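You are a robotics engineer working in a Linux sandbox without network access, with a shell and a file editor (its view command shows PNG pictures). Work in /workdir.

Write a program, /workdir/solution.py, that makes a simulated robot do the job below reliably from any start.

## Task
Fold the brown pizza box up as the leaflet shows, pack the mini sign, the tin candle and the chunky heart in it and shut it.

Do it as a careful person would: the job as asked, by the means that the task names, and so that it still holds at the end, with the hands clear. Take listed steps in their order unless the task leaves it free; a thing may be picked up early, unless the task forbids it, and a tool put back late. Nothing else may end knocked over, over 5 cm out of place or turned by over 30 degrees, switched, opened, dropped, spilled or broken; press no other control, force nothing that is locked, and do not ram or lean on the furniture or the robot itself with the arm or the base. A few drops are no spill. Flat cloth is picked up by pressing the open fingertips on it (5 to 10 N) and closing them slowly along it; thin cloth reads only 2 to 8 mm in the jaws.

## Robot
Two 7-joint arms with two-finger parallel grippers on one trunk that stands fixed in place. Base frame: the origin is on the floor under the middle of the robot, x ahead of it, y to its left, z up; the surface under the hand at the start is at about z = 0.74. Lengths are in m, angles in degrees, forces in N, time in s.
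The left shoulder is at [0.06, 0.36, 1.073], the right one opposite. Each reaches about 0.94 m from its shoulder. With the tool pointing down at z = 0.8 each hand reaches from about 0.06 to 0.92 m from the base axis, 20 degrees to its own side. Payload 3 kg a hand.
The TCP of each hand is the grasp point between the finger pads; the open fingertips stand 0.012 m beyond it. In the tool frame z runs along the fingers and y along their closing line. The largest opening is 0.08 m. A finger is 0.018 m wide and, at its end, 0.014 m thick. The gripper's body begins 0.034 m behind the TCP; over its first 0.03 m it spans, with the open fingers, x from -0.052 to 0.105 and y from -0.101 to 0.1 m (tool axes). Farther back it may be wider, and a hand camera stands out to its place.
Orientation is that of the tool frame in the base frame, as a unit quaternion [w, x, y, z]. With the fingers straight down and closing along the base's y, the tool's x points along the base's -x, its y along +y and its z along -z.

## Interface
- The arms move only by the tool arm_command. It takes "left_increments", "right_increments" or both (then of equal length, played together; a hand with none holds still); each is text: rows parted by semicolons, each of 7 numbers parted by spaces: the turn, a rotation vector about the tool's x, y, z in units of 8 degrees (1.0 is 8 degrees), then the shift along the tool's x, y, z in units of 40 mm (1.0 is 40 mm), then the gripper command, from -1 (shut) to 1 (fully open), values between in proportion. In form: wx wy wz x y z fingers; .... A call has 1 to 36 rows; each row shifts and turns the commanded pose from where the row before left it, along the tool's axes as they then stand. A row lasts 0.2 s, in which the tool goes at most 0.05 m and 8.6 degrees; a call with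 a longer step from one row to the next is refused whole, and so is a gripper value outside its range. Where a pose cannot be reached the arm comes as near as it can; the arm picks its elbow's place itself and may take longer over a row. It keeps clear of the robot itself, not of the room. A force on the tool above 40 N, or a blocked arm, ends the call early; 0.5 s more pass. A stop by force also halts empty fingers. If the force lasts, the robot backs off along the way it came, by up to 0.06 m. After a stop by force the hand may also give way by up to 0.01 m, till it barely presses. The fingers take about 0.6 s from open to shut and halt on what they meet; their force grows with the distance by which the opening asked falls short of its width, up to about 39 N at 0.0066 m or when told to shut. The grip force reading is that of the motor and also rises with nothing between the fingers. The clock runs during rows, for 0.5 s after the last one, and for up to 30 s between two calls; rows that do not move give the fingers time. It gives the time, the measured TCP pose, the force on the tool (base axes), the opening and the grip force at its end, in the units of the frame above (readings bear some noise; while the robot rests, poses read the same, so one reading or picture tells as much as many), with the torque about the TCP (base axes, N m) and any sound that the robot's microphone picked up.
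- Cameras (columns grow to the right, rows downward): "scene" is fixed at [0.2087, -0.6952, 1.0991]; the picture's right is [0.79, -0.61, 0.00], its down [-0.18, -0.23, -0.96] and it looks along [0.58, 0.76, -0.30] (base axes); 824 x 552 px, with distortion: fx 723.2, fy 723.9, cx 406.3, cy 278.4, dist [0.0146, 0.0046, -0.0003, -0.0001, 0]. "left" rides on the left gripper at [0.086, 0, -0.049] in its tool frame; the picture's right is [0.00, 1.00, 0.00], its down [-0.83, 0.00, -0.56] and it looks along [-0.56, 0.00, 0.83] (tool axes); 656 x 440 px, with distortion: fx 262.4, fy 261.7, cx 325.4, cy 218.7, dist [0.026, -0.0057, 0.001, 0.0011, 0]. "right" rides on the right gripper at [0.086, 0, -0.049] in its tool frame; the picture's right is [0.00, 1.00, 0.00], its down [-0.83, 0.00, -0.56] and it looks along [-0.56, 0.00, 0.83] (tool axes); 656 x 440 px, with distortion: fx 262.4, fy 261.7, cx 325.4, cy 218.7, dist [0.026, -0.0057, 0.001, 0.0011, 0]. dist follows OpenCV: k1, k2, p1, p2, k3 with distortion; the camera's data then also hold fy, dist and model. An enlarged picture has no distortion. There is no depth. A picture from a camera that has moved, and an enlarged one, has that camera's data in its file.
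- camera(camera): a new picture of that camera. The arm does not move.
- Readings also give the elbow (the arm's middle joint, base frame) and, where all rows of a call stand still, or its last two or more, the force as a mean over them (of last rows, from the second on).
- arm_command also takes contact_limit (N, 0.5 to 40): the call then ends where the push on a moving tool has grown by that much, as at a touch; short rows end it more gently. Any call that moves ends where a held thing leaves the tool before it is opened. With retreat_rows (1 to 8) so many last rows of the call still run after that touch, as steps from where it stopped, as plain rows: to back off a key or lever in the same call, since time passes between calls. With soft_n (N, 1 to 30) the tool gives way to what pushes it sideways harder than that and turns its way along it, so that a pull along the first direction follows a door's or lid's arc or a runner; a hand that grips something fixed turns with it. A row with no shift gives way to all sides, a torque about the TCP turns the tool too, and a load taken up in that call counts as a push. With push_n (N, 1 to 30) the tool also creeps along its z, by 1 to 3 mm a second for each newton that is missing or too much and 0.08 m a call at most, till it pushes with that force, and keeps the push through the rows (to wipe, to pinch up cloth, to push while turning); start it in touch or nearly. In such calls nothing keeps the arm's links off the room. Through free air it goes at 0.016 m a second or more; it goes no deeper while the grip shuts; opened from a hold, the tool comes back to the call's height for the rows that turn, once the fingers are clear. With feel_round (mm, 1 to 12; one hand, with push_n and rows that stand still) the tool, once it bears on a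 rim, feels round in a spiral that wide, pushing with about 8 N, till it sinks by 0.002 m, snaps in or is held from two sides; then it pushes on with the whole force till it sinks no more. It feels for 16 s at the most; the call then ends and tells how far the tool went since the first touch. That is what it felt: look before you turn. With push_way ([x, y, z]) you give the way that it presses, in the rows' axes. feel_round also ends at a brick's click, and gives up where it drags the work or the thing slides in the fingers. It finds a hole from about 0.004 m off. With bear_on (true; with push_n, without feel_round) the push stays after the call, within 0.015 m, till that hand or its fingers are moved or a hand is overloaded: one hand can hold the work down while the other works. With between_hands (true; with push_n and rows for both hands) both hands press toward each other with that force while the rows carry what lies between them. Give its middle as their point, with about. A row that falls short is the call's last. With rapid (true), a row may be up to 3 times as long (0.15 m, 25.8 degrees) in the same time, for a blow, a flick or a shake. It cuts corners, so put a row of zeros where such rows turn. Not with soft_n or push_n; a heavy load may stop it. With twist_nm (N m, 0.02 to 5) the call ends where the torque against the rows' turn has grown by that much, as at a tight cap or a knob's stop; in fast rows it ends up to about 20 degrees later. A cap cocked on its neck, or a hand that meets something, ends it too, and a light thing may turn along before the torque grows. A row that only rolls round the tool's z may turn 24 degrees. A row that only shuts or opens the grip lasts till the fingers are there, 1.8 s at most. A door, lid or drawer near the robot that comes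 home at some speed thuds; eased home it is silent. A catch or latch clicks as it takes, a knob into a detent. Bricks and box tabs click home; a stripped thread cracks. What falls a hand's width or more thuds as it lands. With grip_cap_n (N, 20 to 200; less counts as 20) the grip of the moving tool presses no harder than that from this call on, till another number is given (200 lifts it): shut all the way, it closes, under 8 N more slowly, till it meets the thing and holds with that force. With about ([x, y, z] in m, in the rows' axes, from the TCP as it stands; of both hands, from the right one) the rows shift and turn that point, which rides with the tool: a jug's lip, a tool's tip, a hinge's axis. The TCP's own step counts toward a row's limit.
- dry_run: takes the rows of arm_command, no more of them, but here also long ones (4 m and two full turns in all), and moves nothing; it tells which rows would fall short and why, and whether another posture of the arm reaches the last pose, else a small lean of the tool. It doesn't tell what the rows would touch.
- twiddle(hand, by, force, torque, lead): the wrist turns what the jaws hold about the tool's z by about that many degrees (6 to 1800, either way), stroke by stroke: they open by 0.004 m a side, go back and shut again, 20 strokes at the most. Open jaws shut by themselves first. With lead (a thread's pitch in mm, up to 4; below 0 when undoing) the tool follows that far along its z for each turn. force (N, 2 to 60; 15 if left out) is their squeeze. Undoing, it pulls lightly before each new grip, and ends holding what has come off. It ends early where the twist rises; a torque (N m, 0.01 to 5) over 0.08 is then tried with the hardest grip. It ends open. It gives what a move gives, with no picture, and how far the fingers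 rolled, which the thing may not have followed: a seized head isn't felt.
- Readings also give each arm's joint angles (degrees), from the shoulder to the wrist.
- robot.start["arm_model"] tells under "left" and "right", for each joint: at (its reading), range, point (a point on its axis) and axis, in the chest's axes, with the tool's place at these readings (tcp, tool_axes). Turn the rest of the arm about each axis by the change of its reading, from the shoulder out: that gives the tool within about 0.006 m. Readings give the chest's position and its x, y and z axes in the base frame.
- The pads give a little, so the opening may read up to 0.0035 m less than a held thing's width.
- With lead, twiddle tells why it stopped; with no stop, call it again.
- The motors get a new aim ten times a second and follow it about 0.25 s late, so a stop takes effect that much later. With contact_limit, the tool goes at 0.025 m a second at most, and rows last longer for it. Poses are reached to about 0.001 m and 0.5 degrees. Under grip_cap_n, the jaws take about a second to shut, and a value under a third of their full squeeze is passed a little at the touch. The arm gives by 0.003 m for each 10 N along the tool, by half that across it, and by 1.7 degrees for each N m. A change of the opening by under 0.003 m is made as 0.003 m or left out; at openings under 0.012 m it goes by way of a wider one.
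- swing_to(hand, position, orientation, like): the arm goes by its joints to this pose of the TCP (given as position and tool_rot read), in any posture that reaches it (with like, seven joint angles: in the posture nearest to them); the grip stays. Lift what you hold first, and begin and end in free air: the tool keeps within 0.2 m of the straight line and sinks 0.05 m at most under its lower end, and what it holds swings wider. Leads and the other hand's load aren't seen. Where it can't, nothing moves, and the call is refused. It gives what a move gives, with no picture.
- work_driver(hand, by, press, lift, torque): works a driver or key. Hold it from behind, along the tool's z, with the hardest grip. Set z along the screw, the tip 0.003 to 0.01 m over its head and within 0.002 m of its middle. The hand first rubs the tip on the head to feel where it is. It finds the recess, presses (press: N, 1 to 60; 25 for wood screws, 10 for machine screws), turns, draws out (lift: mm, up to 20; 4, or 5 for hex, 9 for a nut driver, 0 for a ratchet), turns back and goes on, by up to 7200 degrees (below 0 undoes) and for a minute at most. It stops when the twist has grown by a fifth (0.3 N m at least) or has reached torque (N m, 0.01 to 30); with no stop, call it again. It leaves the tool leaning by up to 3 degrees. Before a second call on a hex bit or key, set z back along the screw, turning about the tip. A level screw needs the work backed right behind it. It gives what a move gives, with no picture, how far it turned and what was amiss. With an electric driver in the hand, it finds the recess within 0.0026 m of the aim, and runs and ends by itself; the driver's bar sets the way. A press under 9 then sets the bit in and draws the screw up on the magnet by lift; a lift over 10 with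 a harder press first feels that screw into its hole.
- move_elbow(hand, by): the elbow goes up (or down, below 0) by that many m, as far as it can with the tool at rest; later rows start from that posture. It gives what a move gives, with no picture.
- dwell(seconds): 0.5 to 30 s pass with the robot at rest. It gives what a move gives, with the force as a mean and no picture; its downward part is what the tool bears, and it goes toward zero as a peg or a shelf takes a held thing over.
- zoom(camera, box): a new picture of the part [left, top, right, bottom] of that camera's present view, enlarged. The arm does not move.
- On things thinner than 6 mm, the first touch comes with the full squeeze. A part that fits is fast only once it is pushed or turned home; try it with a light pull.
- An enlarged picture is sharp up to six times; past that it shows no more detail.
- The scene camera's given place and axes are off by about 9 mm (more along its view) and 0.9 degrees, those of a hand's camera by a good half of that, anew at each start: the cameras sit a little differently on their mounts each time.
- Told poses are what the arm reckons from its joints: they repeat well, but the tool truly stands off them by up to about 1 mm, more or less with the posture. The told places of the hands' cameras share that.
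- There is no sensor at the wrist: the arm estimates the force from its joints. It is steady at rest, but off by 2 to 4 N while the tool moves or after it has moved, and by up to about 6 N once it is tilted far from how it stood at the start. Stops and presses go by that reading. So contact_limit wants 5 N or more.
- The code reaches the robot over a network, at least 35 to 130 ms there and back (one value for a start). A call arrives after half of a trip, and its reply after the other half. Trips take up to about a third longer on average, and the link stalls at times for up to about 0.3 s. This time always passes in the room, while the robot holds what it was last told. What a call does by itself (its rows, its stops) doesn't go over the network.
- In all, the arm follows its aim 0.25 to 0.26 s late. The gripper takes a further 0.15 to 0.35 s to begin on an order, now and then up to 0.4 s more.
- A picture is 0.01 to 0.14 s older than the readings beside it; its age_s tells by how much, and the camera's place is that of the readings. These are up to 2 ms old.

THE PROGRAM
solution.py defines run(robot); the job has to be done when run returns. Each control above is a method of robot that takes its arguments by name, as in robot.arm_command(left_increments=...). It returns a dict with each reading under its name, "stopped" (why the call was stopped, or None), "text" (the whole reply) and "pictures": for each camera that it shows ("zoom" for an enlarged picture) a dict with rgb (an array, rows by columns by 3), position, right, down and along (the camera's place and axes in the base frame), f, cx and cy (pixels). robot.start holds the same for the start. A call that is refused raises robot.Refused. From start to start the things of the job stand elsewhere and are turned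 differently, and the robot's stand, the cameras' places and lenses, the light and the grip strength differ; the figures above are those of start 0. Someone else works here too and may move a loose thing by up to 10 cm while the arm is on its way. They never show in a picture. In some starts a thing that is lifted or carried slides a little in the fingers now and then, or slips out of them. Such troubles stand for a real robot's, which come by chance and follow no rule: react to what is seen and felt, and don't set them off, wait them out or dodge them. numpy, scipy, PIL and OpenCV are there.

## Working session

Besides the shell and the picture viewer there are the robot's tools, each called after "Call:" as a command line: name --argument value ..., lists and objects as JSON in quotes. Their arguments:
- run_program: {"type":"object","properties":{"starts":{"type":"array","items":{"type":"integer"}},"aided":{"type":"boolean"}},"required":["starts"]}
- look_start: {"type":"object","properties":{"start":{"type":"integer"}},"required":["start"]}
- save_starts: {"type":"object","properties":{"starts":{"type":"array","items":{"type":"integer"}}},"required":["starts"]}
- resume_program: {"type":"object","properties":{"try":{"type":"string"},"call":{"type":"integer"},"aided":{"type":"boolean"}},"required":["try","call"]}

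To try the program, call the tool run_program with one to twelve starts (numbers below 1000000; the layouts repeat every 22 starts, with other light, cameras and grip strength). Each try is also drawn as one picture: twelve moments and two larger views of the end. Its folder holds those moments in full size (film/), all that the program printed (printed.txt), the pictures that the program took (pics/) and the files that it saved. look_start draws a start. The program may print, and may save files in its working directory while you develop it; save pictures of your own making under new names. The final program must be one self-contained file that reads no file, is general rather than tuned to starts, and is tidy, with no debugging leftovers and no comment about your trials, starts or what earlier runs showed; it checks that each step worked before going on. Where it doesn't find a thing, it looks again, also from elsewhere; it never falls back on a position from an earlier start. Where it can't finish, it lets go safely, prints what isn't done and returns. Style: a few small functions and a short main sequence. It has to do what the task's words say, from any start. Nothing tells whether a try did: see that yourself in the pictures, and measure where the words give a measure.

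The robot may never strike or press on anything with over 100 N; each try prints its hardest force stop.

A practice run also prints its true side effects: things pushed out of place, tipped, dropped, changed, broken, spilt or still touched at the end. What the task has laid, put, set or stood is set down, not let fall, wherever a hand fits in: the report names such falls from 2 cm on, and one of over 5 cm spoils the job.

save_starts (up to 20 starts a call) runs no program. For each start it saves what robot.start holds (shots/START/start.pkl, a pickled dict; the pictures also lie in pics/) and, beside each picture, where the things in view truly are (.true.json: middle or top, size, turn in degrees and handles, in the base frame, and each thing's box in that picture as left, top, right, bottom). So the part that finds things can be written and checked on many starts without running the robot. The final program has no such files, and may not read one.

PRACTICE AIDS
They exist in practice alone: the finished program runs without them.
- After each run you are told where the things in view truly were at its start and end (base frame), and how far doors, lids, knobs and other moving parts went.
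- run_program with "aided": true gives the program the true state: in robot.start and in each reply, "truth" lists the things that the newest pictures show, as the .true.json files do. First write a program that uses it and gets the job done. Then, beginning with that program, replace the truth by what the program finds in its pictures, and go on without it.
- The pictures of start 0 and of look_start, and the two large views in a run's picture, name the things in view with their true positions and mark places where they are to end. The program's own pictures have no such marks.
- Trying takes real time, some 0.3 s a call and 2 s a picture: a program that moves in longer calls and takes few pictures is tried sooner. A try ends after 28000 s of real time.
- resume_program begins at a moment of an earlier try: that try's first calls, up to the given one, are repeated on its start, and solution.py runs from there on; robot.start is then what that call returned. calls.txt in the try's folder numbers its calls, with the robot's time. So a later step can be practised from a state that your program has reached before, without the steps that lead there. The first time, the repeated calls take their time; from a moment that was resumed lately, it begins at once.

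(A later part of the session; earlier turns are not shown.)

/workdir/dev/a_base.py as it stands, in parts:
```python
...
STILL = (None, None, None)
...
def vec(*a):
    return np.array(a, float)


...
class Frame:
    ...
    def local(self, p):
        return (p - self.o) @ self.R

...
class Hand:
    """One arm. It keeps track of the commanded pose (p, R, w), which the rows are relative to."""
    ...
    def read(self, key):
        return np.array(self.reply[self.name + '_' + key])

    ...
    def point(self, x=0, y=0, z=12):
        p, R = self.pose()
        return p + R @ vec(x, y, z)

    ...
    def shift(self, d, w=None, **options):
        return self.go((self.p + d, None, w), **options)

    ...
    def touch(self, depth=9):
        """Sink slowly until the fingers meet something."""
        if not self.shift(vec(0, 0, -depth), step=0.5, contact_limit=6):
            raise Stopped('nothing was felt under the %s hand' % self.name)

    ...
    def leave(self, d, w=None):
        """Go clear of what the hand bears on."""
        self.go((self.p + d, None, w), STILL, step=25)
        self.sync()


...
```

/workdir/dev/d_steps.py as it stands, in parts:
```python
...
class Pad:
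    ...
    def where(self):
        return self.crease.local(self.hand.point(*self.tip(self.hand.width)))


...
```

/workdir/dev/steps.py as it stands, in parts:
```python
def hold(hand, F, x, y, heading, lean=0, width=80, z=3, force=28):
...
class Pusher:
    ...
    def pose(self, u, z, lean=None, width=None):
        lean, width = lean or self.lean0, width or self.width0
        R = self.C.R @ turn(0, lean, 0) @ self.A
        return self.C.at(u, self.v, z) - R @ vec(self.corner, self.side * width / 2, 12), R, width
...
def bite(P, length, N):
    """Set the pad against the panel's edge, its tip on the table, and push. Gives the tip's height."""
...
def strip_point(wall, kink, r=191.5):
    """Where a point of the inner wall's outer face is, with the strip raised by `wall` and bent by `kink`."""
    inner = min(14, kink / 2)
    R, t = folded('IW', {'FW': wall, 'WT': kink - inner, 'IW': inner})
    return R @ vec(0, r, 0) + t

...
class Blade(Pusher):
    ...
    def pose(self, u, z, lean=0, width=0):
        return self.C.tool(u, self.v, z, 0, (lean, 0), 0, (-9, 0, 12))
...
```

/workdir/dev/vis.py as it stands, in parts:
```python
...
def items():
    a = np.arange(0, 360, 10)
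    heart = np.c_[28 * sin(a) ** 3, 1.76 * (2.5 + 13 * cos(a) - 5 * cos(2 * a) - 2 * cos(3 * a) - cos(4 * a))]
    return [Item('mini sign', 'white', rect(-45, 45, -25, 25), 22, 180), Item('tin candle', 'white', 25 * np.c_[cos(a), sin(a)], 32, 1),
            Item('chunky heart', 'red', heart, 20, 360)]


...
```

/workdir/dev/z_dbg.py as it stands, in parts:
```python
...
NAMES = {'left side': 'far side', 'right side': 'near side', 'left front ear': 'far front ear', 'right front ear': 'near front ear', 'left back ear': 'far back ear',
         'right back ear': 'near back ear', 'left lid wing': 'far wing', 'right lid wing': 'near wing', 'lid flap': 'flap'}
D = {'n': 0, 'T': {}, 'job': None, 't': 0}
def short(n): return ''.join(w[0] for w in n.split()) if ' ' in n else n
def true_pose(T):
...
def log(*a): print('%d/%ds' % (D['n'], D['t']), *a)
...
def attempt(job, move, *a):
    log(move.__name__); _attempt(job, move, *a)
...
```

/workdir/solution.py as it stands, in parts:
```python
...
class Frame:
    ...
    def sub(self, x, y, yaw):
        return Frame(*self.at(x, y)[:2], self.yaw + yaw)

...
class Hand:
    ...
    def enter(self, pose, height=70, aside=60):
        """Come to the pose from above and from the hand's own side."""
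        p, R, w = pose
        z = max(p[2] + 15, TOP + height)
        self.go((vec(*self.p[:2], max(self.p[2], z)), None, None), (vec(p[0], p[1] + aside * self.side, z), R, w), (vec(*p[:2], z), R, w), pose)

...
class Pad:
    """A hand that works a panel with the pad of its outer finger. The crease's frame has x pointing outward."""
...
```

```bash
cd /workdir; cat dev/dbg.py; grep -n "bite\|met\|touch\|rest" runs/059_start6/printed.txt | head -20; ls runs/059_start6 runs/058_start6 runs/057_start6
```

```text
np.set_printoptions(precision=1, suppress=True, linewidth=170)
def true_box(truth):
    T = {t['name'][16:]: t for t in truth if t['name'].startswith('brown')}
    A, B = [], []
    def add(a, b): A.append(a); B.append(vec(*b[:2]) * 1000)
    if '' in T: add((0, 0), T['']['centre'])
    for n, a in (('right side', (-86.6, 0)), ('left side', (86.6, 0)), ('front wall', (0, 91.5)), ('back wall', (0, -91.5))):
        if n in T: add(a, T[n]['pivot'])
    if len(A) < 2: return None
    A, B = np.array(A), np.array(B); a, b = A - A.mean(0), B - B.mean(0)
    yaw = np.degrees(np.arctan2((a[:, 0] * b[:, 1] - a[:, 1] * b[:, 0]).sum(), (a * b).sum()))
    return Frame(*(B.mean(0) - turn(0, 0, yaw)[:2, :2] @ A.mean(0)), yaw)
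SHORT = {'left side':'fS','right side':'nS','left front ear':'fFE','right front ear':'nFE','left back ear':'fBE','right back ear':'nBE','front wall':'FW','wall top':'WT','inner wall':'IW','back wall':'BW','lid':'LID','left lid wing':'fW','right lid wing':'nW','lid flap':'FLAP'}
SEEN = {}
def peek(robot, tag, hand=None, cams=('scene',), B=None):
    T = sum((robot.camera(camera=c)['truth'] for c in cams), [])
    A = {SHORT[t['name'][16:]]: t['now'] for t in T if 'now' in t}
    N = true_box(T); b = [t for t in T if t['name'] == 'brown pizza box']
    print(tag, '|', ' '.join('%s=%.0f' % (k, A[k]) for k in SHORT.values() if k in A and abs(A[k] - SEEN.get(k, 0)) > 0.9), '|', N and '%.1f %.1f %.1f' % (*N.o[:2], N.yaw), b and b[0]['tilt'] or '',
          '' if hand is None else '| tip %s F %s w %.1f' % ((B or N).local(hand.point()), hand.force @ (B or N).R, hand.width))
    SEEN.update({k: v for k, v in A.items() if abs(v - SEEN.get(k, 0)) > 0.9})
    return N, {**SEEN, **A}
3:  bite [101.1   0.9   0.9] [11.8  1.   8.2]
4:  bite [100.4  -0.3   0.9] [ 9.5  2.  10.6]
5:  rest pad [101.1   0.4  46.4] F [-2.  -0.2 -0.1] | fS=74 nS=73 fBE=-13 FW=8 WT=24 IW=1 | 551.4 100.0 0.8  
runs/057_start6:
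calls.txt
film
film.png
pics
printed.txt
solution.py

runs/058_start6:
calls.txt
film
film.png
pics
printed.txt
solution.py

runs/059_start6:
calls.txt
film
film.png
pics
printed.txt
solution.py
```

```bash
cd /workdir && sed -n 1,191p dev/lib2.py | sed -n 75,191p; for r in 053 054 055 056 057 058 059; do echo == $r; grep -n "bite\|rest\|touch" runs/${r}_start6/printed.txt | head -8 | cut -c1-250; done
```

```text
        self.p, self.R = self.pose()
        self.crept = False

    def point(self, x=0, y=0, z=12):
        p, R = self.pose()
        return p + R @ vec(x, y, z)

    def angles(self, R):
        """Heading (within the wrist's range) and lean of an attitude."""
        up = -R[:, 2]
        lean = np.degrees(up[:2] / np.sinc(np.arccos(np.clip(up[2], -1, 1)) / np.pi))
        x = turn(lean[1], -lean[0], 0) @ R[:, 0]
        low = -70 if self.name == 'left' else 70
        return vec((np.degrees(np.arctan2(x[1], x[0])) - low) % 360 + low, *lean)

    def rows(self, way, step, swing):
        rows = []
        for p, R, w in way:
            p0, a0 = self.p, self.angles(self.R)
            p, a = (p0 if p is None else p), (a0 if R is None else self.angles(R))
            self.w = self.w if w is None else w
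            n = max(1, int(np.ceil(max(np.linalg.norm(p - p0) / step, np.linalg.norm(a - a0) / swing) - 1e-6)))
            for t in np.arange(1, n + 1) / n:
                q, S = p0 + t * (p - p0), attitude(*(a0 + t * (a - a0)))
                spin = np.degrees(Rot.from_matrix(self.R.T @ S).as_rotvec())
                rows.append([*spin / 8, *(q - self.p) @ self.R / 40, np.clip(self.w / 40 - 1, -1, 1)])
                self.p, self.R = q, S
        return rows

    def go(self, *way, step=40, swing=7.5, push=None, **options):
        """Move through the poses (position, attitude, opening); False if the arm did not get there."""
        if push is not None:
            self.crept = True
            options.update(push_n=float(np.linalg.norm(push)), push_way=list(push @ self.R / np.linalg.norm(push)))
        rows = self.rows(way, step, swing)
        for i in range(0, len(rows), 36):
            text = ';'.join(' '.join('%.5f' % v for v in row) for row in rows[i:i + 36])
            self.last = self.robot.arm_command(**{self.name + '_increments': text}, **options)
            if self.last['stopped']:
                if 'contact_limit' not in options: print('   STOP', self.name, self.last['stopped'][:110])
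                self.sync()
                return False
        if not self.crept and np.linalg.norm(self.pose()[0] - self.p) > 6 + np.linalg.norm(self.force):
            print('   SHORT', self.name, self.pose()[0] - self.p)
            self.sync()
            return False
        return True

    def swing(self, pose):
        """Go to the pose by the joints, with the elbow up."""
        p, R, _ = pose
        azimuth = np.degrees(np.arctan2(360 - p[1] * self.side(), p[0] - 60))
        like = [azimuth - 8, 25, 8, 115, 0, 45, azimuth + (self.angles(R)[0] - 180) * self.side()]
        self.last = self.robot.swing_to(hand=self.name, position=list(p / 1000), orientation=list(Rot.from_matrix(R).as_quat()[[3, 0, 1, 2]]), like=like)
        self.sync()

    def shift(self, d, w=None, **options):
        return self.go((self.p + d, None, w), **options)

    def press(self, force, **options):
        return self.go(*[STILL] * 4, push=vec(0, 0, -force), **options)

    def touch(self, depth=9):
        """Sink slowly until the fingers meet something."""
        self.go((self.p - vec(0, 0, depth), None, None), step=0.5, contact_limit=6)
        return bool(self.last['stopped'])

    def leave(self, d, w=None):
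        """Go clear of what the hand bears on."""
        self.go((self.p + d, None, w), STILL, step=25)
        self.sync()

    def side(self):
        return 1 if self.name == 'left' else -1

    def enter(self, pose, height=70, aside=60):
        """Come to the pose from above and from the hand's own side."""
        p, R, w = pose
        z = max(p[2] + 15, TOP + height)
        return self.go((vec(*self.p[:2], max(self.p[2], z)), None, None), (vec(p[0], p[1] + aside * self.side(), z), R, w),
                       (vec(*p[:2], z), R, w), pose)

    def retire(self, height=120, aside=150):
        return self.go((vec(*self.p[:2], max(self.p[2], TOP + 70)), None, None), (vec(self.p[0], self.p[1] + aside * self.side(), TOP + height), None, None))


def rect(x0, x1, y0, y1):
    return [(x0, y0), (x1, y0), (x1, y1), (x0, y1)]


def both_sides(*half):
    return [*half, *[(-x, y) for x, y in half[::-1]]]


# The blank's panels: parent, a point of the crease, the way outward from it, and the outline when flat.
PANELS = {'base': (None, None, None, rect(-86.6, 86.6, -91.5, 91.5)),
          'FW': ('base', (0, 91.5), (0, 1), rect(-85, 85, 91.5, 139.7)),
          'WT': ('FW', (0, 139.7), (0, 1), rect(-83.5, 83.5, 139.7, 146.4)),
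          'IW': ('WT', (0, 146.4), (0, 1), both_sides((83.5, 146.4), (81.5, 191.5), (65, 191.5), (63, 194.5), (33, 194.5), (31, 191.5))),
          'BW': ('base', (0, -91.5), (0, -1), rect(-85, 85, -139.7, -91.5)),
          'LID': ('BW', (0, -139.7), (0, -1), rect(-82, 82, -312.5, -139.7)),
          'FLAP': ('LID', (0, -312.5), (0, -1), both_sides((76, -312.5), (65.5, -351.7)))}
for n, s in (('f', 1), ('n', -1)):
    PANELS[n + 'S'] = ('base', (86.6 * s, 0), (s, 0), rect(86.6 * s, 134.6 * s, -88.2, 88.2))
    PANELS[n + 'FE'] = (n + 'S', (0, 88.2), (0, 1), [(x * s, y) for x, y in ((90, 88.2), (133, 88.2), (133, 127.5), (122.5, 147), (90, 147))])
    PANELS[n + 'BE'] = (n + 'S', (0, -88.2), (0, -1), [(x * s, -y) for x, y in ((90, 88.2), (133, 88.2), (133, 123), (122.5, 143), (90, 143))])
    PANELS[n + 'W'] = ('LID', (82 * s, 0), (s, 0), [(x * s, -y) for x, y in ((82, 305), (122.3, 290), (122.3, 192), (112.5, 173), (99, 157), (82, 145))])


def folded(name, angles):
    """Turn and shift that take a panel from the flat blank to its place at these crease angles."""
    parent, point, out, _ = PANELS[name]
    if parent is None:
        return np.eye(3), np.zeros(3)
    R, o = turn(*(angles.get(name, 0) * vec(out[1], -out[0], 0))), vec(*point, 1.5)
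    Rp, tp = folded(parent, angles)
    return Rp @ R, Rp @ (o - R @ o) + tp
== 053
3:  bite [100.9   0.8   1. ] [10.3  2.8  9.1]
== 054
3:  bite [101.1   0.6   0.8] [11.2  1.2  9.6]
7:  rest pad [117.6   0.8  24.4] F [-1.9 -1.7 -1.1] | FW=0 WT=4 IW=-2 | 551.2 100.4 0.8  
8:  bite [100.6  -0.2   0.9] [11.5  1.1  8. ]
14:  rest pad [99.1  0.8 49.4] F [-2.6 -1.2 -1.4] | FW=4 WT=30 IW=1 | 551.4 100.4 1.0  
== 055
3:  bite [101.    1.1   1. ] [13.   1.9  7.5]
5:  rest pad [116.8   1.5  22.9] F [-1.4  0.  -1.2] | FW=0 WT=5 IW=-2 | 551.2 100.2 0.6  
6:  bite [100.5  -0.9   0.9] [11.7  1.1  8. ]
8:  rest pad [99.5  0.1 53.5] F [-1.1 -1.4 -0.4] | FW=15 WT=18 IW=1 | 551.2 100.4 0.8  
15:  rest | FW=19 WT=18 IW=1 | 553.4 93.0 0.2  | tip [  0.3 178.9  27.5] F [ 1.4 -1.6 -1.2] w 0.0
22:  rest | FW=19 WT=18 IW=1 | 554.4 66.6 0.3  | tip [ -0.4 158.9  27.6] F [ 1.  -2.4 -1.8] w 0.0
== 056
3:  bite [100.8   0.7   1. ] [10.8  2.6  8.3]
5:  rest pad [117.2   1.   22.3] F [-1.3  0.  -1.1] | FW=0 WT=7 IW=1 | 551.4 100.2 0.8  
6:  bite [99.9 -0.2  0.8] [10.7  1.1  7.9]
8:  rest pad [99.7 -0.1 44.6] F [-2.4 -0.7 -1.5] | FW=6 WT=27 IW=1 | 551.4 100.2 0.8  
16:  rest | fFE=75 nFE=76 FW=7 WT=64 IW=1 | 551.4 100.4 1.0  | tip [ -0.6 179.7  27.6] F [ 0.9 -0.2 -1. ] w 0.0
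== 057
3:  bite [100.8   0.2   1. ] [11.   1.2  8.5]
5:  rest pad [117.    0.6  21.6] F [-1.1 -0.1  0. ] | FW=1 WT=8 IW=1 | 551.4 100.2 0.8  
6:  bite [99.9 -0.3  1. ] [10.1  3.  10.2]
8:  rest pad [100.3   0.6  46. ] F [-1.7 -1.  -1.3] | FW=9 WT=23 IW=1 | 551.4 100.2 0.8  
== 058
10:  bite [100.9  -0.7   0.9] [11.8  1.1  8.9]
11:  bite [100.9  -0.2   0.8] [10.5  3.1 10. ]
12:  rest pad [102.6   0.6  46.2] F [-1.2 -1.4 -0.2] | fS=74 FW=8 WT=22 IW=1 | 551.2 100.2 0.6  
== 059
3:  bite [101.1   0.9   0.9] [11.8  1.   8.2]
4:  bite [100.4  -0.3   0.9] [ 9.5  2.  10.6]
5:  rest pad [101.1   0.4  46.4] F [-2.  -0.2 -0.1] | fS=74 nS=73 fBE=-13 FW=8 WT=24 IW=1 | 551.4 100.0 0.8  
```

```bash
cd /workdir && cat >> dev/z_dbg.py <<'E'
SEEN = {}
def peek(tag, hand=None, cams=('scene',)):
    job = D['job']
    T = {t['name']: t for c in cams for t in job.robot.camera(camera=c).get('truth') or []}
    A = {short(NAMES.get(n[16:], n[16:])): t['now'] for n, t in T.items() if 'now' in t}
    tp = true_pose(T)
    log('  ', tag, '|', ' '.join('%s=%.0f' % (k, a) for k, a in A.items() if abs(a - SEEN.get(k, 0)) > 0.9), '|', tp,
        '' if hand is None else '| tip %s F %s w %.1f' % (job.box.local(hand.point()), hand.read('wrist_force') @ job.box.R, hand.width))
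    SEEN.update({k: v for k, v in A.items() if abs(v - SEEN.get(k, 0)) > 0.9})
def trace(name='left', cams=('scene',)):
    go = Hand.go
    def g(self, *a, **k):
        r = go(self, *a, **k)
        if self.name in name: peek(self.name[0] + ' ' + ' '.join(k), self, cams)
        return r
    Hand.go = g
E
sh dev/build res 085_start6 145 <<'E'
def go(job):
    trace('left')
    attempt(job, crease_front)
E
```

```text
(no output)
```

Call:
resume_program --try "085_start6" --call 145 --aided true

```text
start 6: the program ran to its end; ended at 311 s after 39 calls; force stops 0; side effects: none; picture: runs/086_start6/film.png
truly, at the start (base frame, m): brown pizza box middle [0.574, 0.095, 0.741], turned -177.0 degrees; mini sign middle [0.618, -0.327, 0.751], turned -92.0 degrees; brown pizza box inside top [0.574, 0.094, 0.743], turned -177.0 degrees; tin candle middle [0.844, -0.317, 0.756], turned -105.0 degrees; chunky heart middle [0.659, 0.348, 0.75], turned 83.0 degrees; brown pizza box front wall middle [0.567, 0.211, 0.741], turned to -0.0 degrees (shut 90.0, open 0.0); brown pizza box wall top middle [0.566, 0.238, 0.741], turned to -0.0 degrees (shut 90.0, open 0.0); brown pizza box inner wall middle [0.564, 0.265, 0.741], turned to 0.0 degrees (shut 90.0, open 0.0); brown pizza box left front ear middle [0.678, 0.219, 0.741], turned to -0.0 degrees (shut 90.0, open 0.0); brown pizza box left side middle [0.684, 0.102, 0.741], turned to 0.0 degrees (shut 90.0, open 0.0); brown pizza box right front ear middle [0.457, 0.206, 0.741], turned to -0.0 degrees (shut 90.0, open 0.0); brown pizza box right lid wing middle [0.486, -0.139, 0.741], turned to 0.0 degrees (shut 90.0, open 0.0); brown pizza box right side middle [0.463, 0.089, 0.741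], turned to -0.0 degrees (shut 90.0, open 0.0); brown pizza box lid flap middle [0.593, -0.236, 0.741], turned to 0.0 degrees (shut 90.0, open 0.0); brown pizza box lid middle [0.587, -0.131, 0.741], turned to 0.0 degrees (shut 90.0, open 0.0); brown pizza box back wall middle [0.58, -0.02, 0.741], turned to -0.0 degrees (shut 90.0, open 0.0)
truly, at the end (base frame, m): brown pizza box middle [0.549, 0.108, 0.741], turned -176.0 degrees; mini sign middle [0.666, -0.346, 0.751], turned -93.0 degrees; brown pizza box inside top [0.549, 0.106, 0.743], turned -176.0 degrees; tin candle middle [0.844, -0.317, 0.756], turned -105.0 degrees; chunky heart middle [0.665, 0.364, 0.75], turned 84.0 degrees; brown pizza box back wall middle [0.556, -0.007, 0.742], turned to 0.2 degrees (shut 90.0, open 0.0); brown pizza box inner wall middle [0.538, 0.278, 0.742], turned to -1.6 degrees (shut 90.0, open 0.0); brown pizza box wall top middle [0.54, 0.251, 0.742], turned to 1.8 degrees (shut 90.0, open 0.0); brown pizza box front wall middle [0.541, 0.224, 0.742], turned to 0.0 degrees (shut 90.0, open 0.0); brown pizza box left front ear middle [0.61, 0.21, 0.773], turned to 71.1 degrees (shut 90.0, open 0.0); brown pizza box right back ear middle [0.458, -0.013, 0.763], turned to -10.7 degrees (shut 90.0, open 0.0); brown pizza box right front ear middle [0.476, 0.201, 0.773], turned to 72.7 degrees (shut 90.0, open 0.0); brown pizza box right side middle [0.455, 0.102, 0.765], turned to 72.6 degrees (shut 90.0, open 0.0); brown pizza box left back ear middle [0.653, -0.001, 0.763], turned to -6.7 degrees (shut 90.0, open 0.0); brown pizza box left side middle [0.643, 0.114, 0.764], turned to 71.4 degrees (shut 90.0, open 0.0); brown pizza box lid middle [0.563, -0.118, 0.742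], turned to -0.3 degrees (shut 90.0, open 0.0)
truly, parts that move: brown pizza box front wall turns from 90 (shut) to 0 (open) degrees: -0 at the start, -0 to 0.5 on the way, 0 at the end; brown pizza box wall top turns from 90 (shut) to 0 (open) degrees: -0 at the start, -0.3 to 1.8 on the way, 1.8 at the end; brown pizza box inner wall turns from 90 (shut) to 0 (open) degrees: 0 at the start, -1.6 to 0 on the way, -1.6 at the end; brown pizza box left front ear turns from 90 (shut) to 0 (open) degrees: -0 at the start, -17.3 to 71.3 on the way, 71.1 at the end; brown pizza box left side turns from 90 (shut) to 0 (open) degrees: 0 at the start, 0 to 143.3 on the way, 71.4 at the end; brown pizza box right front ear turns from 90 (shut) to 0 (open) degrees: -0 at the start, -23.3 to 72.9 on the way, 72.7 at the end; brown pizza box right lid wing turns from 90 (shut) to 0 (open) degrees: 0 at the start, 0 to 0.3 on the way, 0.3 at the end; brown pizza box right side turns from 90 (shut) to 0 (open) degrees: -0 at the start, -0.2 to 145.8 on the way, 72.6 at the end
145/0s crease_front
151/276s    l  | nfe=73 ffe=71 fbe=-7 fs=71 nbe=-11 ns=73 | [548.4 108.6   3.5] | tip [  0.1 155.1   8. ] F [-1.  -0.2 -0.8] w 79.6
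153/278s    l  |  | [548.4 108.6   3.5] | tip [  0.3 154.4   7.1] F [-1.4  0.1 -0.8] w 79.6
155/281s    l step contact_limit |  | [548.4 108.8   3.4] | tip [  0.2 155.1   3.3] F [-0.8 -0.1 -0.6] w 79.6
157/282s    l  |  | [548.4 108.8   3.4] | tip [  0.2 155.1   3.3] F [-0.8 -0.1 -0.5] w 79.6
159/284s    l push |  | [548.6 108.6   3.5] | tip [  0.9 151.3   3.6] F [ 0.3 13.2  0.1] w 79.9
161/288s    l step |  | [548.6 108.4   3.5] | tip [  0.4 134.5  44.1] F [ 0.7 -0.2 -1.4] w 79.6
163/289s    l step |  | [548.6 108.4   3.5] | tip [  0.4 142.   28.7] F [ 1.1 -1.   0.5] w 79.6
165/290s    l step |  | [548.6 108.4   3.5] | tip [ -0.1 166.9  29.5] F [ 1.  -1.7 -1.8] w 79.6
167/291s    l  |  | [548.6 108.4   3.5] | tip [  0.7 155.7   6.5] F [ 0.4 -0.9  0.5] w 79.6
169/294s    l step contact_limit |  | [548.6 108.6   3.5] | tip [  0.1 155.6   3.4] F [ 0.3 -0.2  0.1] w 79.6
171/295s    l  |  | [548.6 108.6   3.5] | tip [  0.4 155.8   3.6] F [ 0.4 -0.9 -0.3] w 79.6
173/297s    l push |  | [549.  108.4   3.7] | tip [  1.  151.    3.2] F [ 0.9 12.8  1. ] w 79.9
175/303s    l step | wt=2 iw=-2 | [549.  108.4   3.7] | tip [ 0.3 95.6 75.9] F [ 0.9  1.2 -2.6] w 79.6
177/305s    l step |  | [549.  108.4   3.7] | tip [  0.2 126.8  54.1] F [-0.3 -1.8 -0.5] w 79.6
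179/306s    l step |  | [549.  108.4   3.7] | tip [  0.9 152.1  53.2] F [ 1.  -1.4 -1.3] w 79.6
181/307s    l step |  | [549.  108.4   3.7] | tip [  0.8 177.1  53.5] F [ 1.2 -0.9 -0.2] w 79.6
183/309s    l step |  | [549.  108.4   3.7] | tip [  0.1 176.8 118.5] F [ 0.9 -0.2 -2. ] w 79.6
```

```bash
cd /workdir && diff <(sed -n '/^def bite/,/^def lift/p' runs/059_start6/solution.py) <(sed -n '/^def bite/,/^def lift/p' dev/steps.py); sed -n '/^def crease_front/,/^def nudge/p' runs/059_start6/solution.py; sh dev/build res 085_start6 145 <<'E'
def go(job):
    left, right, box = job.left, job.right, job.box
    hold(right, box, 0, -62, 270)
    pad = Pad(left, box.sub(0, 91.5, 90), 0, 90, 0)
    left.enter(pad.pose(104, 5))
    log(bite(pad, 100, 13)); peek('bite', left)
    origin = left.p - box.R @ strip_point(0, 0)
    for st in ((0.5, 1), (1, 2), (2, 4), (3, 6), (4, 8), (5, 13), (6, 18), (7, 22)):
        left.go((origin + box.R @ strip_point(*st), None, None), step=4); peek(st, left)
E
```

```text
5,7c5,8
<     hand.press(4)
<     z = P.where()[2]
<     hand.go(*[STILL] * 7, push=P.C.R @ vec(-N, 0, -N / 3))
---
>     hand.touch()
>     z = P.where()[2]; print('  met', P.where(), hand.force)
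>     hand.shift(vec(0, 0, 0.5)); print('  touch %.1f' % z, P.where(), hand.force @ P.C.R)
>     hand.go(*[STILL] * 7, push=P.C.R @ vec(-N, 0, 0))
11c12
< def lift_edge(P, length, N=15, rise=20):
---
> def lift_edge(P, length, N=15, rise=21):
def crease_front(L, R, B):
    hold(R, B, 0, -62, 270)
    P = Pusher(L, B.sub(0, 91.5, 90), 0, 90, 0)
    L.enter(P.pose(104, 5))
    for stages in (((4, 8), (7, 22), (9, 33)), ((4, 12), (10, 26), (16, 38), (22, 50), (28, 58))):
        bite(P, 100, 13)
        p = L.p - B.R @ strip_point(0, 4 if len(stages) > 3 else 0)
        L.go(*[(p + B.R @ strip_point(*stage), None, None) for stage in stages], step=4)
        stage = stages[-1]
        L.go((p + B.R @ strip_point(stage[0] * 0.6, stage[1] * 0.6), None, None), step=8); L.leave(B.R @ vec(0, 25, 0))
    P.rep('rest')

def nudge(R, B, s, y=-60):
```

Call:
resume_program --try "085_start6" --call 145 --aided true

```text
start 6: the program ran to its end; ended at 291 s after 25 calls; force stops 0; side effects: shipper is still touched; shipper inner is still touched; picture: runs/087_start6/film.png
truly, at the start (base frame, m): brown pizza box middle [0.574, 0.095, 0.741], turned -177.0 degrees; mini sign middle [0.618, -0.327, 0.751], turned -92.0 degrees; brown pizza box inside top [0.574, 0.094, 0.743], turned -177.0 degrees; tin candle middle [0.844, -0.317, 0.756], turned -105.0 degrees; chunky heart middle [0.659, 0.348, 0.75], turned 83.0 degrees; brown pizza box front wall middle [0.567, 0.211, 0.741], turned to -0.0 degrees (shut 90.0, open 0.0); brown pizza box wall top middle [0.566, 0.238, 0.741], turned to -0.0 degrees (shut 90.0, open 0.0); brown pizza box inner wall middle [0.564, 0.265, 0.741], turned to 0.0 degrees (shut 90.0, open 0.0); brown pizza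 box left front ear middle [0.678, 0.219, 0.741], turned to -0.0 degrees (shut 90.0, open 0.0); brown pizza box left side middle [0.684, 0.102, 0.741], turned to 0.0 degrees (shut 90.0, open 0.0); brown pizza box right front ear middle [0.457, 0.206, 0.741], turned to -0.0 degrees (shut 90.0, open 0.0); brown pizza box right lid wing middle [0.486, -0.139, 0.741], turned to 0.0 degrees (shut 90.0, open 0.0); brown pizza box right side middle [0.463, 0.089, 0.741], turned to -0.0 degrees (shut 90.0, open 0.0); brown pizza box lid flap middle [0.593, -0.236, 0.741], turned to 0.0 degrees (shut 90.0, open 0.0); brown pizza box lid middle [0.587, -0.131, 0.741], turned to 0.0 degrees (shut 90.0, open 0.0); brown pizza box back wall middle [0.58, -0.02, 0.741], turned to -0.0 degrees (shut 90.0, open 0.0)
truly, at the end (base frame, m): brown pizza box middle [0.549, 0.108, 0.741], turned -176.0 degrees; mini sign middle [0.666, -0.346, 0.751], turned -93.0 degrees; brown pizza box inside top [0.549, 0.106, 0.743], turned -176.0 degrees; tin candle middle [0.844, -0.317, 0.756], turned -105.0 degrees; chunky heart middle [0.665, 0.364, 0.75], turned 84.0 degrees; brown pizza box inner wall middle [0.538, 0.274, 0.761], turned to 10.6 degrees (shut 90.0, open 0.0); brown pizza box wall top middle [0.54, 0.25, 0.749], turned to 11.2 degrees (shut 90.0, open 0.0); brown pizza box front wall middle [0.541, 0.223, 0.745], turned to 7.3 degrees (shut 90.0, open 0.0); brown pizza box back wall middle [0.556, -0.008, 0.741], turned to 0.2 degrees (shut 90.0, open 0.0); brown pizza box left front ear middle [0.61, 0.21, 0.773], turned to 71.1 degrees (shut 90.0, open 0.0); brown pizza box right front ear middle [0.476, 0.2, 0.773], turned to 72.7 degrees (shut 90.0, open 0.0); brown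 pizza box left back ear middle [0.653, -0.001, 0.763], turned to -6.7 degrees (shut 90.0, open 0.0); brown pizza box right back ear middle [0.458, -0.013, 0.763], turned to -10.7 degrees (shut 90.0, open 0.0); brown pizza box left side middle [0.643, 0.114, 0.764], turned to 71.4 degrees (shut 90.0, open 0.0); brown pizza box right side middle [0.455, 0.102, 0.765], turned to 72.6 degrees (shut 90.0, open 0.0); brown pizza box lid middle [0.563, -0.118, 0.742], turned to -0.2 degrees (shut 90.0, open 0.0)
truly, parts that move: brown pizza box front wall turns from 90 (shut) to 0 (open) degrees: -0 at the start, -0 to 7.3 on the way, 7.3 at the end; brown pizza box wall top turns from 90 (shut) to 0 (open) degrees: -0 at the start, -0 to 11.2 on the way, 11.2 at the end; brown pizza box inner wall turns from 90 (shut) to 0 (open) degrees: 0 at the start, 0 to 10.6 on the way, 10.6 at the end; brown pizza box left front ear turns from 90 (shut) to 0 (open) degrees: -0 at the start, -0 to 71.1 on the way, 71.1 at the end; brown pizza box left side turns from 90 (shut) to 0 (open) degrees: 0 at the start, 0 to 71.4 on the way, 71.4 at the end; brown pizza box right front ear turns from 90 (shut) to 0 (open) degrees: -0 at the start, -0 to 72.8 on the way, 72.7 at the end; brown pizza box right lid wing turns from 90 (shut) to 0 (open) degrees: 0 at the start, 0 to 0.3 on the way, 0.3 at the end; brown pizza box right side turns from 90 (shut) to 0 (open) degrees: -0 at the start, -0 to 72.6 on the way, 72.6 at the end
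153/282s 1.419632726948862
154/282s    bite | ffe=71 nfe=73 fbe=-7 nbe=-11 fs=71 ns=73 | [548.6 108.4   3.5] | tip [  1.2 151.2   3.6] F [ 1.  12.5 -0.4] w 79.9
156/283s    (0.5, 1) |  | [548.6 108.4   3.5] | tip [  1.3 151.1   4.3] F [ 1.3 12.2 -1.4] w 79.9
158/284s    (1, 2) | fw=1 | [548.6 108.4   3.5] | tip [  1.1 150.8   6.9] F [ 2.8 10.1 -1.4] w 79.9
160/285s    (2, 4) | wt=2 iw=1 | [548.6 108.    3.4] | tip [  1.2 150.4   9.8] F [ 1.6 10.7 -1.9] w 79.9
162/286s    (3, 6) | wt=4 iw=3 fw=2 | [548.6 107.8   3.5] | tip [  1.3 150.1  14. ] F [ 2.9 10.2 -1. ] w 79.9
164/287s    (4, 8) | wt=6 iw=5 | [548.8 107.6   3.7] | tip [  1.3 149.   17.5] F [ 0.5 11.6  0.3] w 79.9
166/288s    (5, 13) | iw=7 wt=8 fw=4 | [548.8 107.6   3.7] | tip [  1.  147.6  23.6] F [1.6 9.5 0.1] w 79.9
168/289s    (6, 18) | iw=10 wt=10 fw=5 | [548.8 107.6   3.7] | tip [  1.2 145.7  29.3] F [ 0.6 10.1 -0.2] w 79.9
170/290s    (7, 22) | fw=7 | [548.8 107.6   3.7] | tip [  1.1 143.9  34.2] F [2.2 9.8 0.1] w 79.9
```

```bash
cd /workdir && sh dev/build res 085_start6 145 <<'E'
def go(job):
    left, right, box = job.left, job.right, job.box
    hold(right, box, 0, -62, 270)
    pad = Pad(left, box.sub(0, 91.5, 90), 0, 90, 0)
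    left.enter(pad.pose(104, 5))
    for step, force, up, down, push in ((4, 13, .5, 0, 0), (4, 13, .5, 0, 0), (2, 13, .5, 0, 0), (1, 13, .5, 0, 0), (4, 16, .5, 0, 0), (4, 13, 0, 0, 0), (4, 13, 0, .3, 0), (4, 13, .5, 0, 1), (2, 13, .5, 0, 1), (4, 13, 1, 0, 0),(4, 13, .5, 0, 0)):
        left.go(pad.pose(104, 5)); left.touch(); left.shift(vec(0, 0, up))
        left.go(*[STILL] * 7, push=pad.crease.R @ vec(-force, 0, -down * force))
        a, fa = pad.where(), left.read('wrist_force') @ box.R
        origin = left.p - box.R @ strip_point(0, 0)
        left.go((origin + box.R @ strip_point(3, 6), None, None), step=step, push=pad.crease.R @ vec(-force, 0, 0) if push else None)
        SEEN.clear(); SEEN.update(ffe=71, nfe=73, fbe=-7, nbe=-11, fs=71.4, ns=72.6)
        peek((step, force, up, down, push, a, fa), left)
        left.leave(left.way_out); left.go(pad.pose(115, 12))
E
```

```text
(no output)
```

Call:
resume_program --try "085_start6" --call 145 --aided true

```text
start 6: the program ran to its end; ended at 388 s after 92 calls; force stops 0; side effects: shipper is still touched; picture: runs/088_start6/film.png
truly, at the start (base frame, m): brown pizza box middle [0.574, 0.095, 0.741], turned -177.0 degrees; mini sign middle [0.618, -0.327, 0.751], turned -92.0 degrees; brown pizza box inside top [0.574, 0.094, 0.743], turned -177.0 degrees; tin candle middle [0.844, -0.317, 0.756], turned -105.0 degrees; chunky heart middle [0.659, 0.348, 0.75], turned 83.0 degrees; brown pizza box front wall middle [0.567, 0.211, 0.741], turned to -0.0 degrees (shut 90.0, open 0.0); brown pizza box wall top middle [0.566, 0.238, 0.741], turned to -0.0 degrees (shut 90.0, open 0.0); brown pizza box inner wall middle [0.564, 0.265, 0.741], turned to 0.0 degrees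 (shut 90.0, open 0.0); brown pizza box left front ear middle [0.678, 0.219, 0.741], turned to -0.0 degrees (shut 90.0, open 0.0); brown pizza box left side middle [0.684, 0.102, 0.741], turned to 0.0 degrees (shut 90.0, open 0.0); brown pizza box right front ear middle [0.457, 0.206, 0.741], turned to -0.0 degrees (shut 90.0, open 0.0); brown pizza box right lid wing middle [0.486, -0.139, 0.741], turned to 0.0 degrees (shut 90.0, open 0.0); brown pizza box right side middle [0.463, 0.089, 0.741], turned to -0.0 degrees (shut 90.0, open 0.0); brown pizza box lid flap middle [0.593, -0.236, 0.741], turned to 0.0 degrees (shut 90.0, open 0.0); brown pizza box lid middle [0.587, -0.131, 0.741], turned to 0.0 degrees (shut 90.0, open 0.0); brown pizza box back wall middle [0.58, -0.02, 0.741], turned to -0.0 degrees (shut 90.0, open 0.0)
truly, at the end (base frame, m): brown pizza box middle [0.55, 0.107, 0.741], turned -176.0 degrees; mini sign middle [0.666, -0.346, 0.751], turned -93.0 degrees; brown pizza box inside top [0.55, 0.105, 0.743], turned -176.0 degrees; tin candle middle [0.844, -0.317, 0.756], turned -105.0 degrees; chunky heart middle [0.665, 0.364, 0.75], turned 84.0 degrees; brown pizza box inner wall middle [0.54, 0.277, 0.743], turned to 1.0 degrees (shut 90.0, open 0.0); brown pizza box wall top middle [0.541, 0.25, 0.742], turned to 0.9 degrees (shut 90.0, open 0.0); brown pizza box back wall middle [0.557, -0.009, 0.742], turned to 0.4 degrees (shut 90.0, open 0.0); brown pizza box front wall middle [0.543, 0.223, 0.742], turned to 0.5 degrees (shut 90.0, open 0.0); brown pizza box right front ear middle [0.477, 0.2, 0.773], turned to 72.6 degrees (shut 90.0, open 0.0); brown pizza box left front ear middle [0.612, 0.209, 0.773], turned to 71.0 degrees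 (shut 90.0, open 0.0); brown pizza box left back ear middle [0.654, -0.002, 0.763], turned to -6.7 degrees (shut 90.0, open 0.0); brown pizza box right back ear middle [0.459, -0.014, 0.763], turned to -10.6 degrees (shut 90.0, open 0.0); brown pizza box left side middle [0.644, 0.113, 0.764], turned to 71.4 degrees (shut 90.0, open 0.0); brown pizza box right side middle [0.457, 0.101, 0.764], turned to 72.5 degrees (shut 90.0, open 0.0); brown pizza box lid middle [0.564, -0.119, 0.742], turned to -0.4 degrees (shut 90.0, open 0.0)
truly, parts that move: brown pizza box front wall turns from 90 (shut) to 0 (open) degrees: -0 at the start, -0 to 3.7 on the way, 0.5 at the end; brown pizza box wall top turns from 90 (shut) to 0 (open) degrees: -0 at the start, -0 to 4.3 on the way, 0.9 at the end; brown pizza box inner wall turns from 90 (shut) to 0 (open) degrees: 0 at the start, 0 to 3.9 on the way, 1 at the end; brown pizza box left front ear turns from 90 (shut) to 0 (open) degrees: -0 at the start, -0 to 71.1 on the way, 71 at the end; brown pizza box left side turns from 90 (shut) to 0 (open) degrees: 0 at the start, 0 to 71.4 on the way, 71.4 at the end; brown pizza box right front ear turns from 90 (shut) to 0 (open) degrees: -0 at the start, -0 to 72.8 on the way, 72.6 at the end; brown pizza box right lid wing turns from 90 (shut) to 0 (open) degrees: 0 at the start, 0 to 0.3 on the way, 0.3 at the end; brown pizza box right side turns from 90 (shut) to 0 (open) degrees: -0 at the start, -0 to 72.6 on the way, 72.5 at the end
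155/283s    (4, 13, 0.5, 0, 0, array([99.6, -0.9,  1.8]), array([ 1. , 12.5, -0.4])) | wt=4 iw=3 fw=2 | [548.6 108.4   3.5] | tip [  1.3 150.4  13.7] F [ 2.4 10.9 -0.5] w 79.9
163/293s    (4, 13, 0.5, 0, 0, array([99.2, -0. ,  1.3]), array([ 1.3, 12.2, -0.1])) | wt=4 iw=4 fw=4 | [549.  107.6   3.7] | tip [  0.2 149.6  13.3] F [ 0.6 11.1 -1.3] w 79.9
171/304s    (2, 13, 0.5, 0, 0, array([98.7, -0.2,  1.6]), array([ 2.9, 14. ,  0.5])) | wt=4 iw=4 fw=3 | [549.  107.6   3.7] | tip [  0.9 149.3  13.9] F [ 1.  11.8 -1.6] w 79.9
179/315s    (1, 13, 0.5, 0, 0, array([98.3, -0.4,  1.5]), array([ 0.7, 12.6, -0.4])) | wt=3 iw=3 fw=4 | [549.4 107.4   3.5] | tip [  1.  149.2  13.5] F [-0.1  9.6 -2.9] w 79.9
187/324s    (4, 16, 0.5, 0, 0, array([98.2,  0.2,  1.7]), array([ 3.8, 14.9, -0.2])) | wt=4 iw=4 fw=3 | [549.6 106.8   3.4] | tip [  0.4 148.6  14. ] F [ 1.9 15.6 -1.6] w 79.9
195/334s    (4, 13, 0, 0, 0, array([98. , -0.5,  1.1]), array([ 1.6, 13.1, -0.5])) | wt=3 iw=3 fw=4 | [549.6 107.    3.4] | tip [  0.6 149.   12.3] F [-0.6 10.2 -1.9] w 79.9
203/344s    (4, 13, 0, 0.3, 0, array([98.5,  0.3,  1.3]), array([-1.3, 12.6,  6.9])) | wt=2 iw=2 fw=3 | [549.8 107.4   3.7] | tip [  0.  149.4   9.7] F [ 3.4  9.1 -2.5] w 79.9
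211/354s    (4, 13, 0.5, 0, 1, array([98.1, -0.5,  1.3]), array([ 0.6, 12.1, -0.2])) | wt=4 iw=4 fw=3 | [550.  107.4   3.7] | tip [  0.5 148.9  13.2] F [ 0.8 11.  -0.6] w 79.9
219/365s    (2, 13, 0.5, 0, 1, array([98.3, -0. ,  1.6]), array([-0.6, 12.4, -0.9])) | wt=4 iw=4 fw=4 | [550.  107.4   3.7] | tip [ -0.1 148.9  13.9] F [ 0.4 11.4 -2.7] w 79.9
227/376s    (4, 13, 1, 0, 0, array([98.1, -0.3,  1.5]), array([ 1.9, 13.1,  0.1])) | wt=4 iw=4 fw=3 | [550.2 107.    3.4] | tip [  0.5 148.7  13.9] F [ 0.2 11.3 -0.8] w 79.9
235/386s    (4, 13, 0.5, 0, 0, array([98. ,  0.3,  1.4]), array([ 1.6, 12.8,  1. ])) | wt=4 iw=3 fw=3 | [550.4 107.    3.4] | tip [ -0.3 148.6  13.3] F [ 0.3 12.  -1.1] w 79.9
```

```bash
cd /workdir && sh dev/build res 085_start6 145 <<'E'
def go(job):
    left, right, box = job.left, job.right, job.box
    hold(right, box, 0, -62, 270)
    pad = Pad(left, box.sub(0, 91.5, 90), 0, 90, 0)
    left.enter(pad.pose(104, 5))
    for first, stages in (((0, 0), ((4, 8), (8, 17), (13, 22), (18, 25))), ((3, 5), ((4, 12), (10, 26), (16, 38), (22, 50), (28, 58)))):
        bite(pad, 100, 13); peek('bite', left)
        origin = left.p - box.R @ strip_point(*first)
        for st in stages:
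            left.go((origin + box.R @ strip_point(*st), None, None), step=4); peek(st, left)
        left.go((origin + box.R @ strip_point(*0.6 * vec(*stages[-1])), None, None), step=8); peek('back', left)
        left.leave(left.way_out); peek('rest')
E
```

```text
(no output)
```

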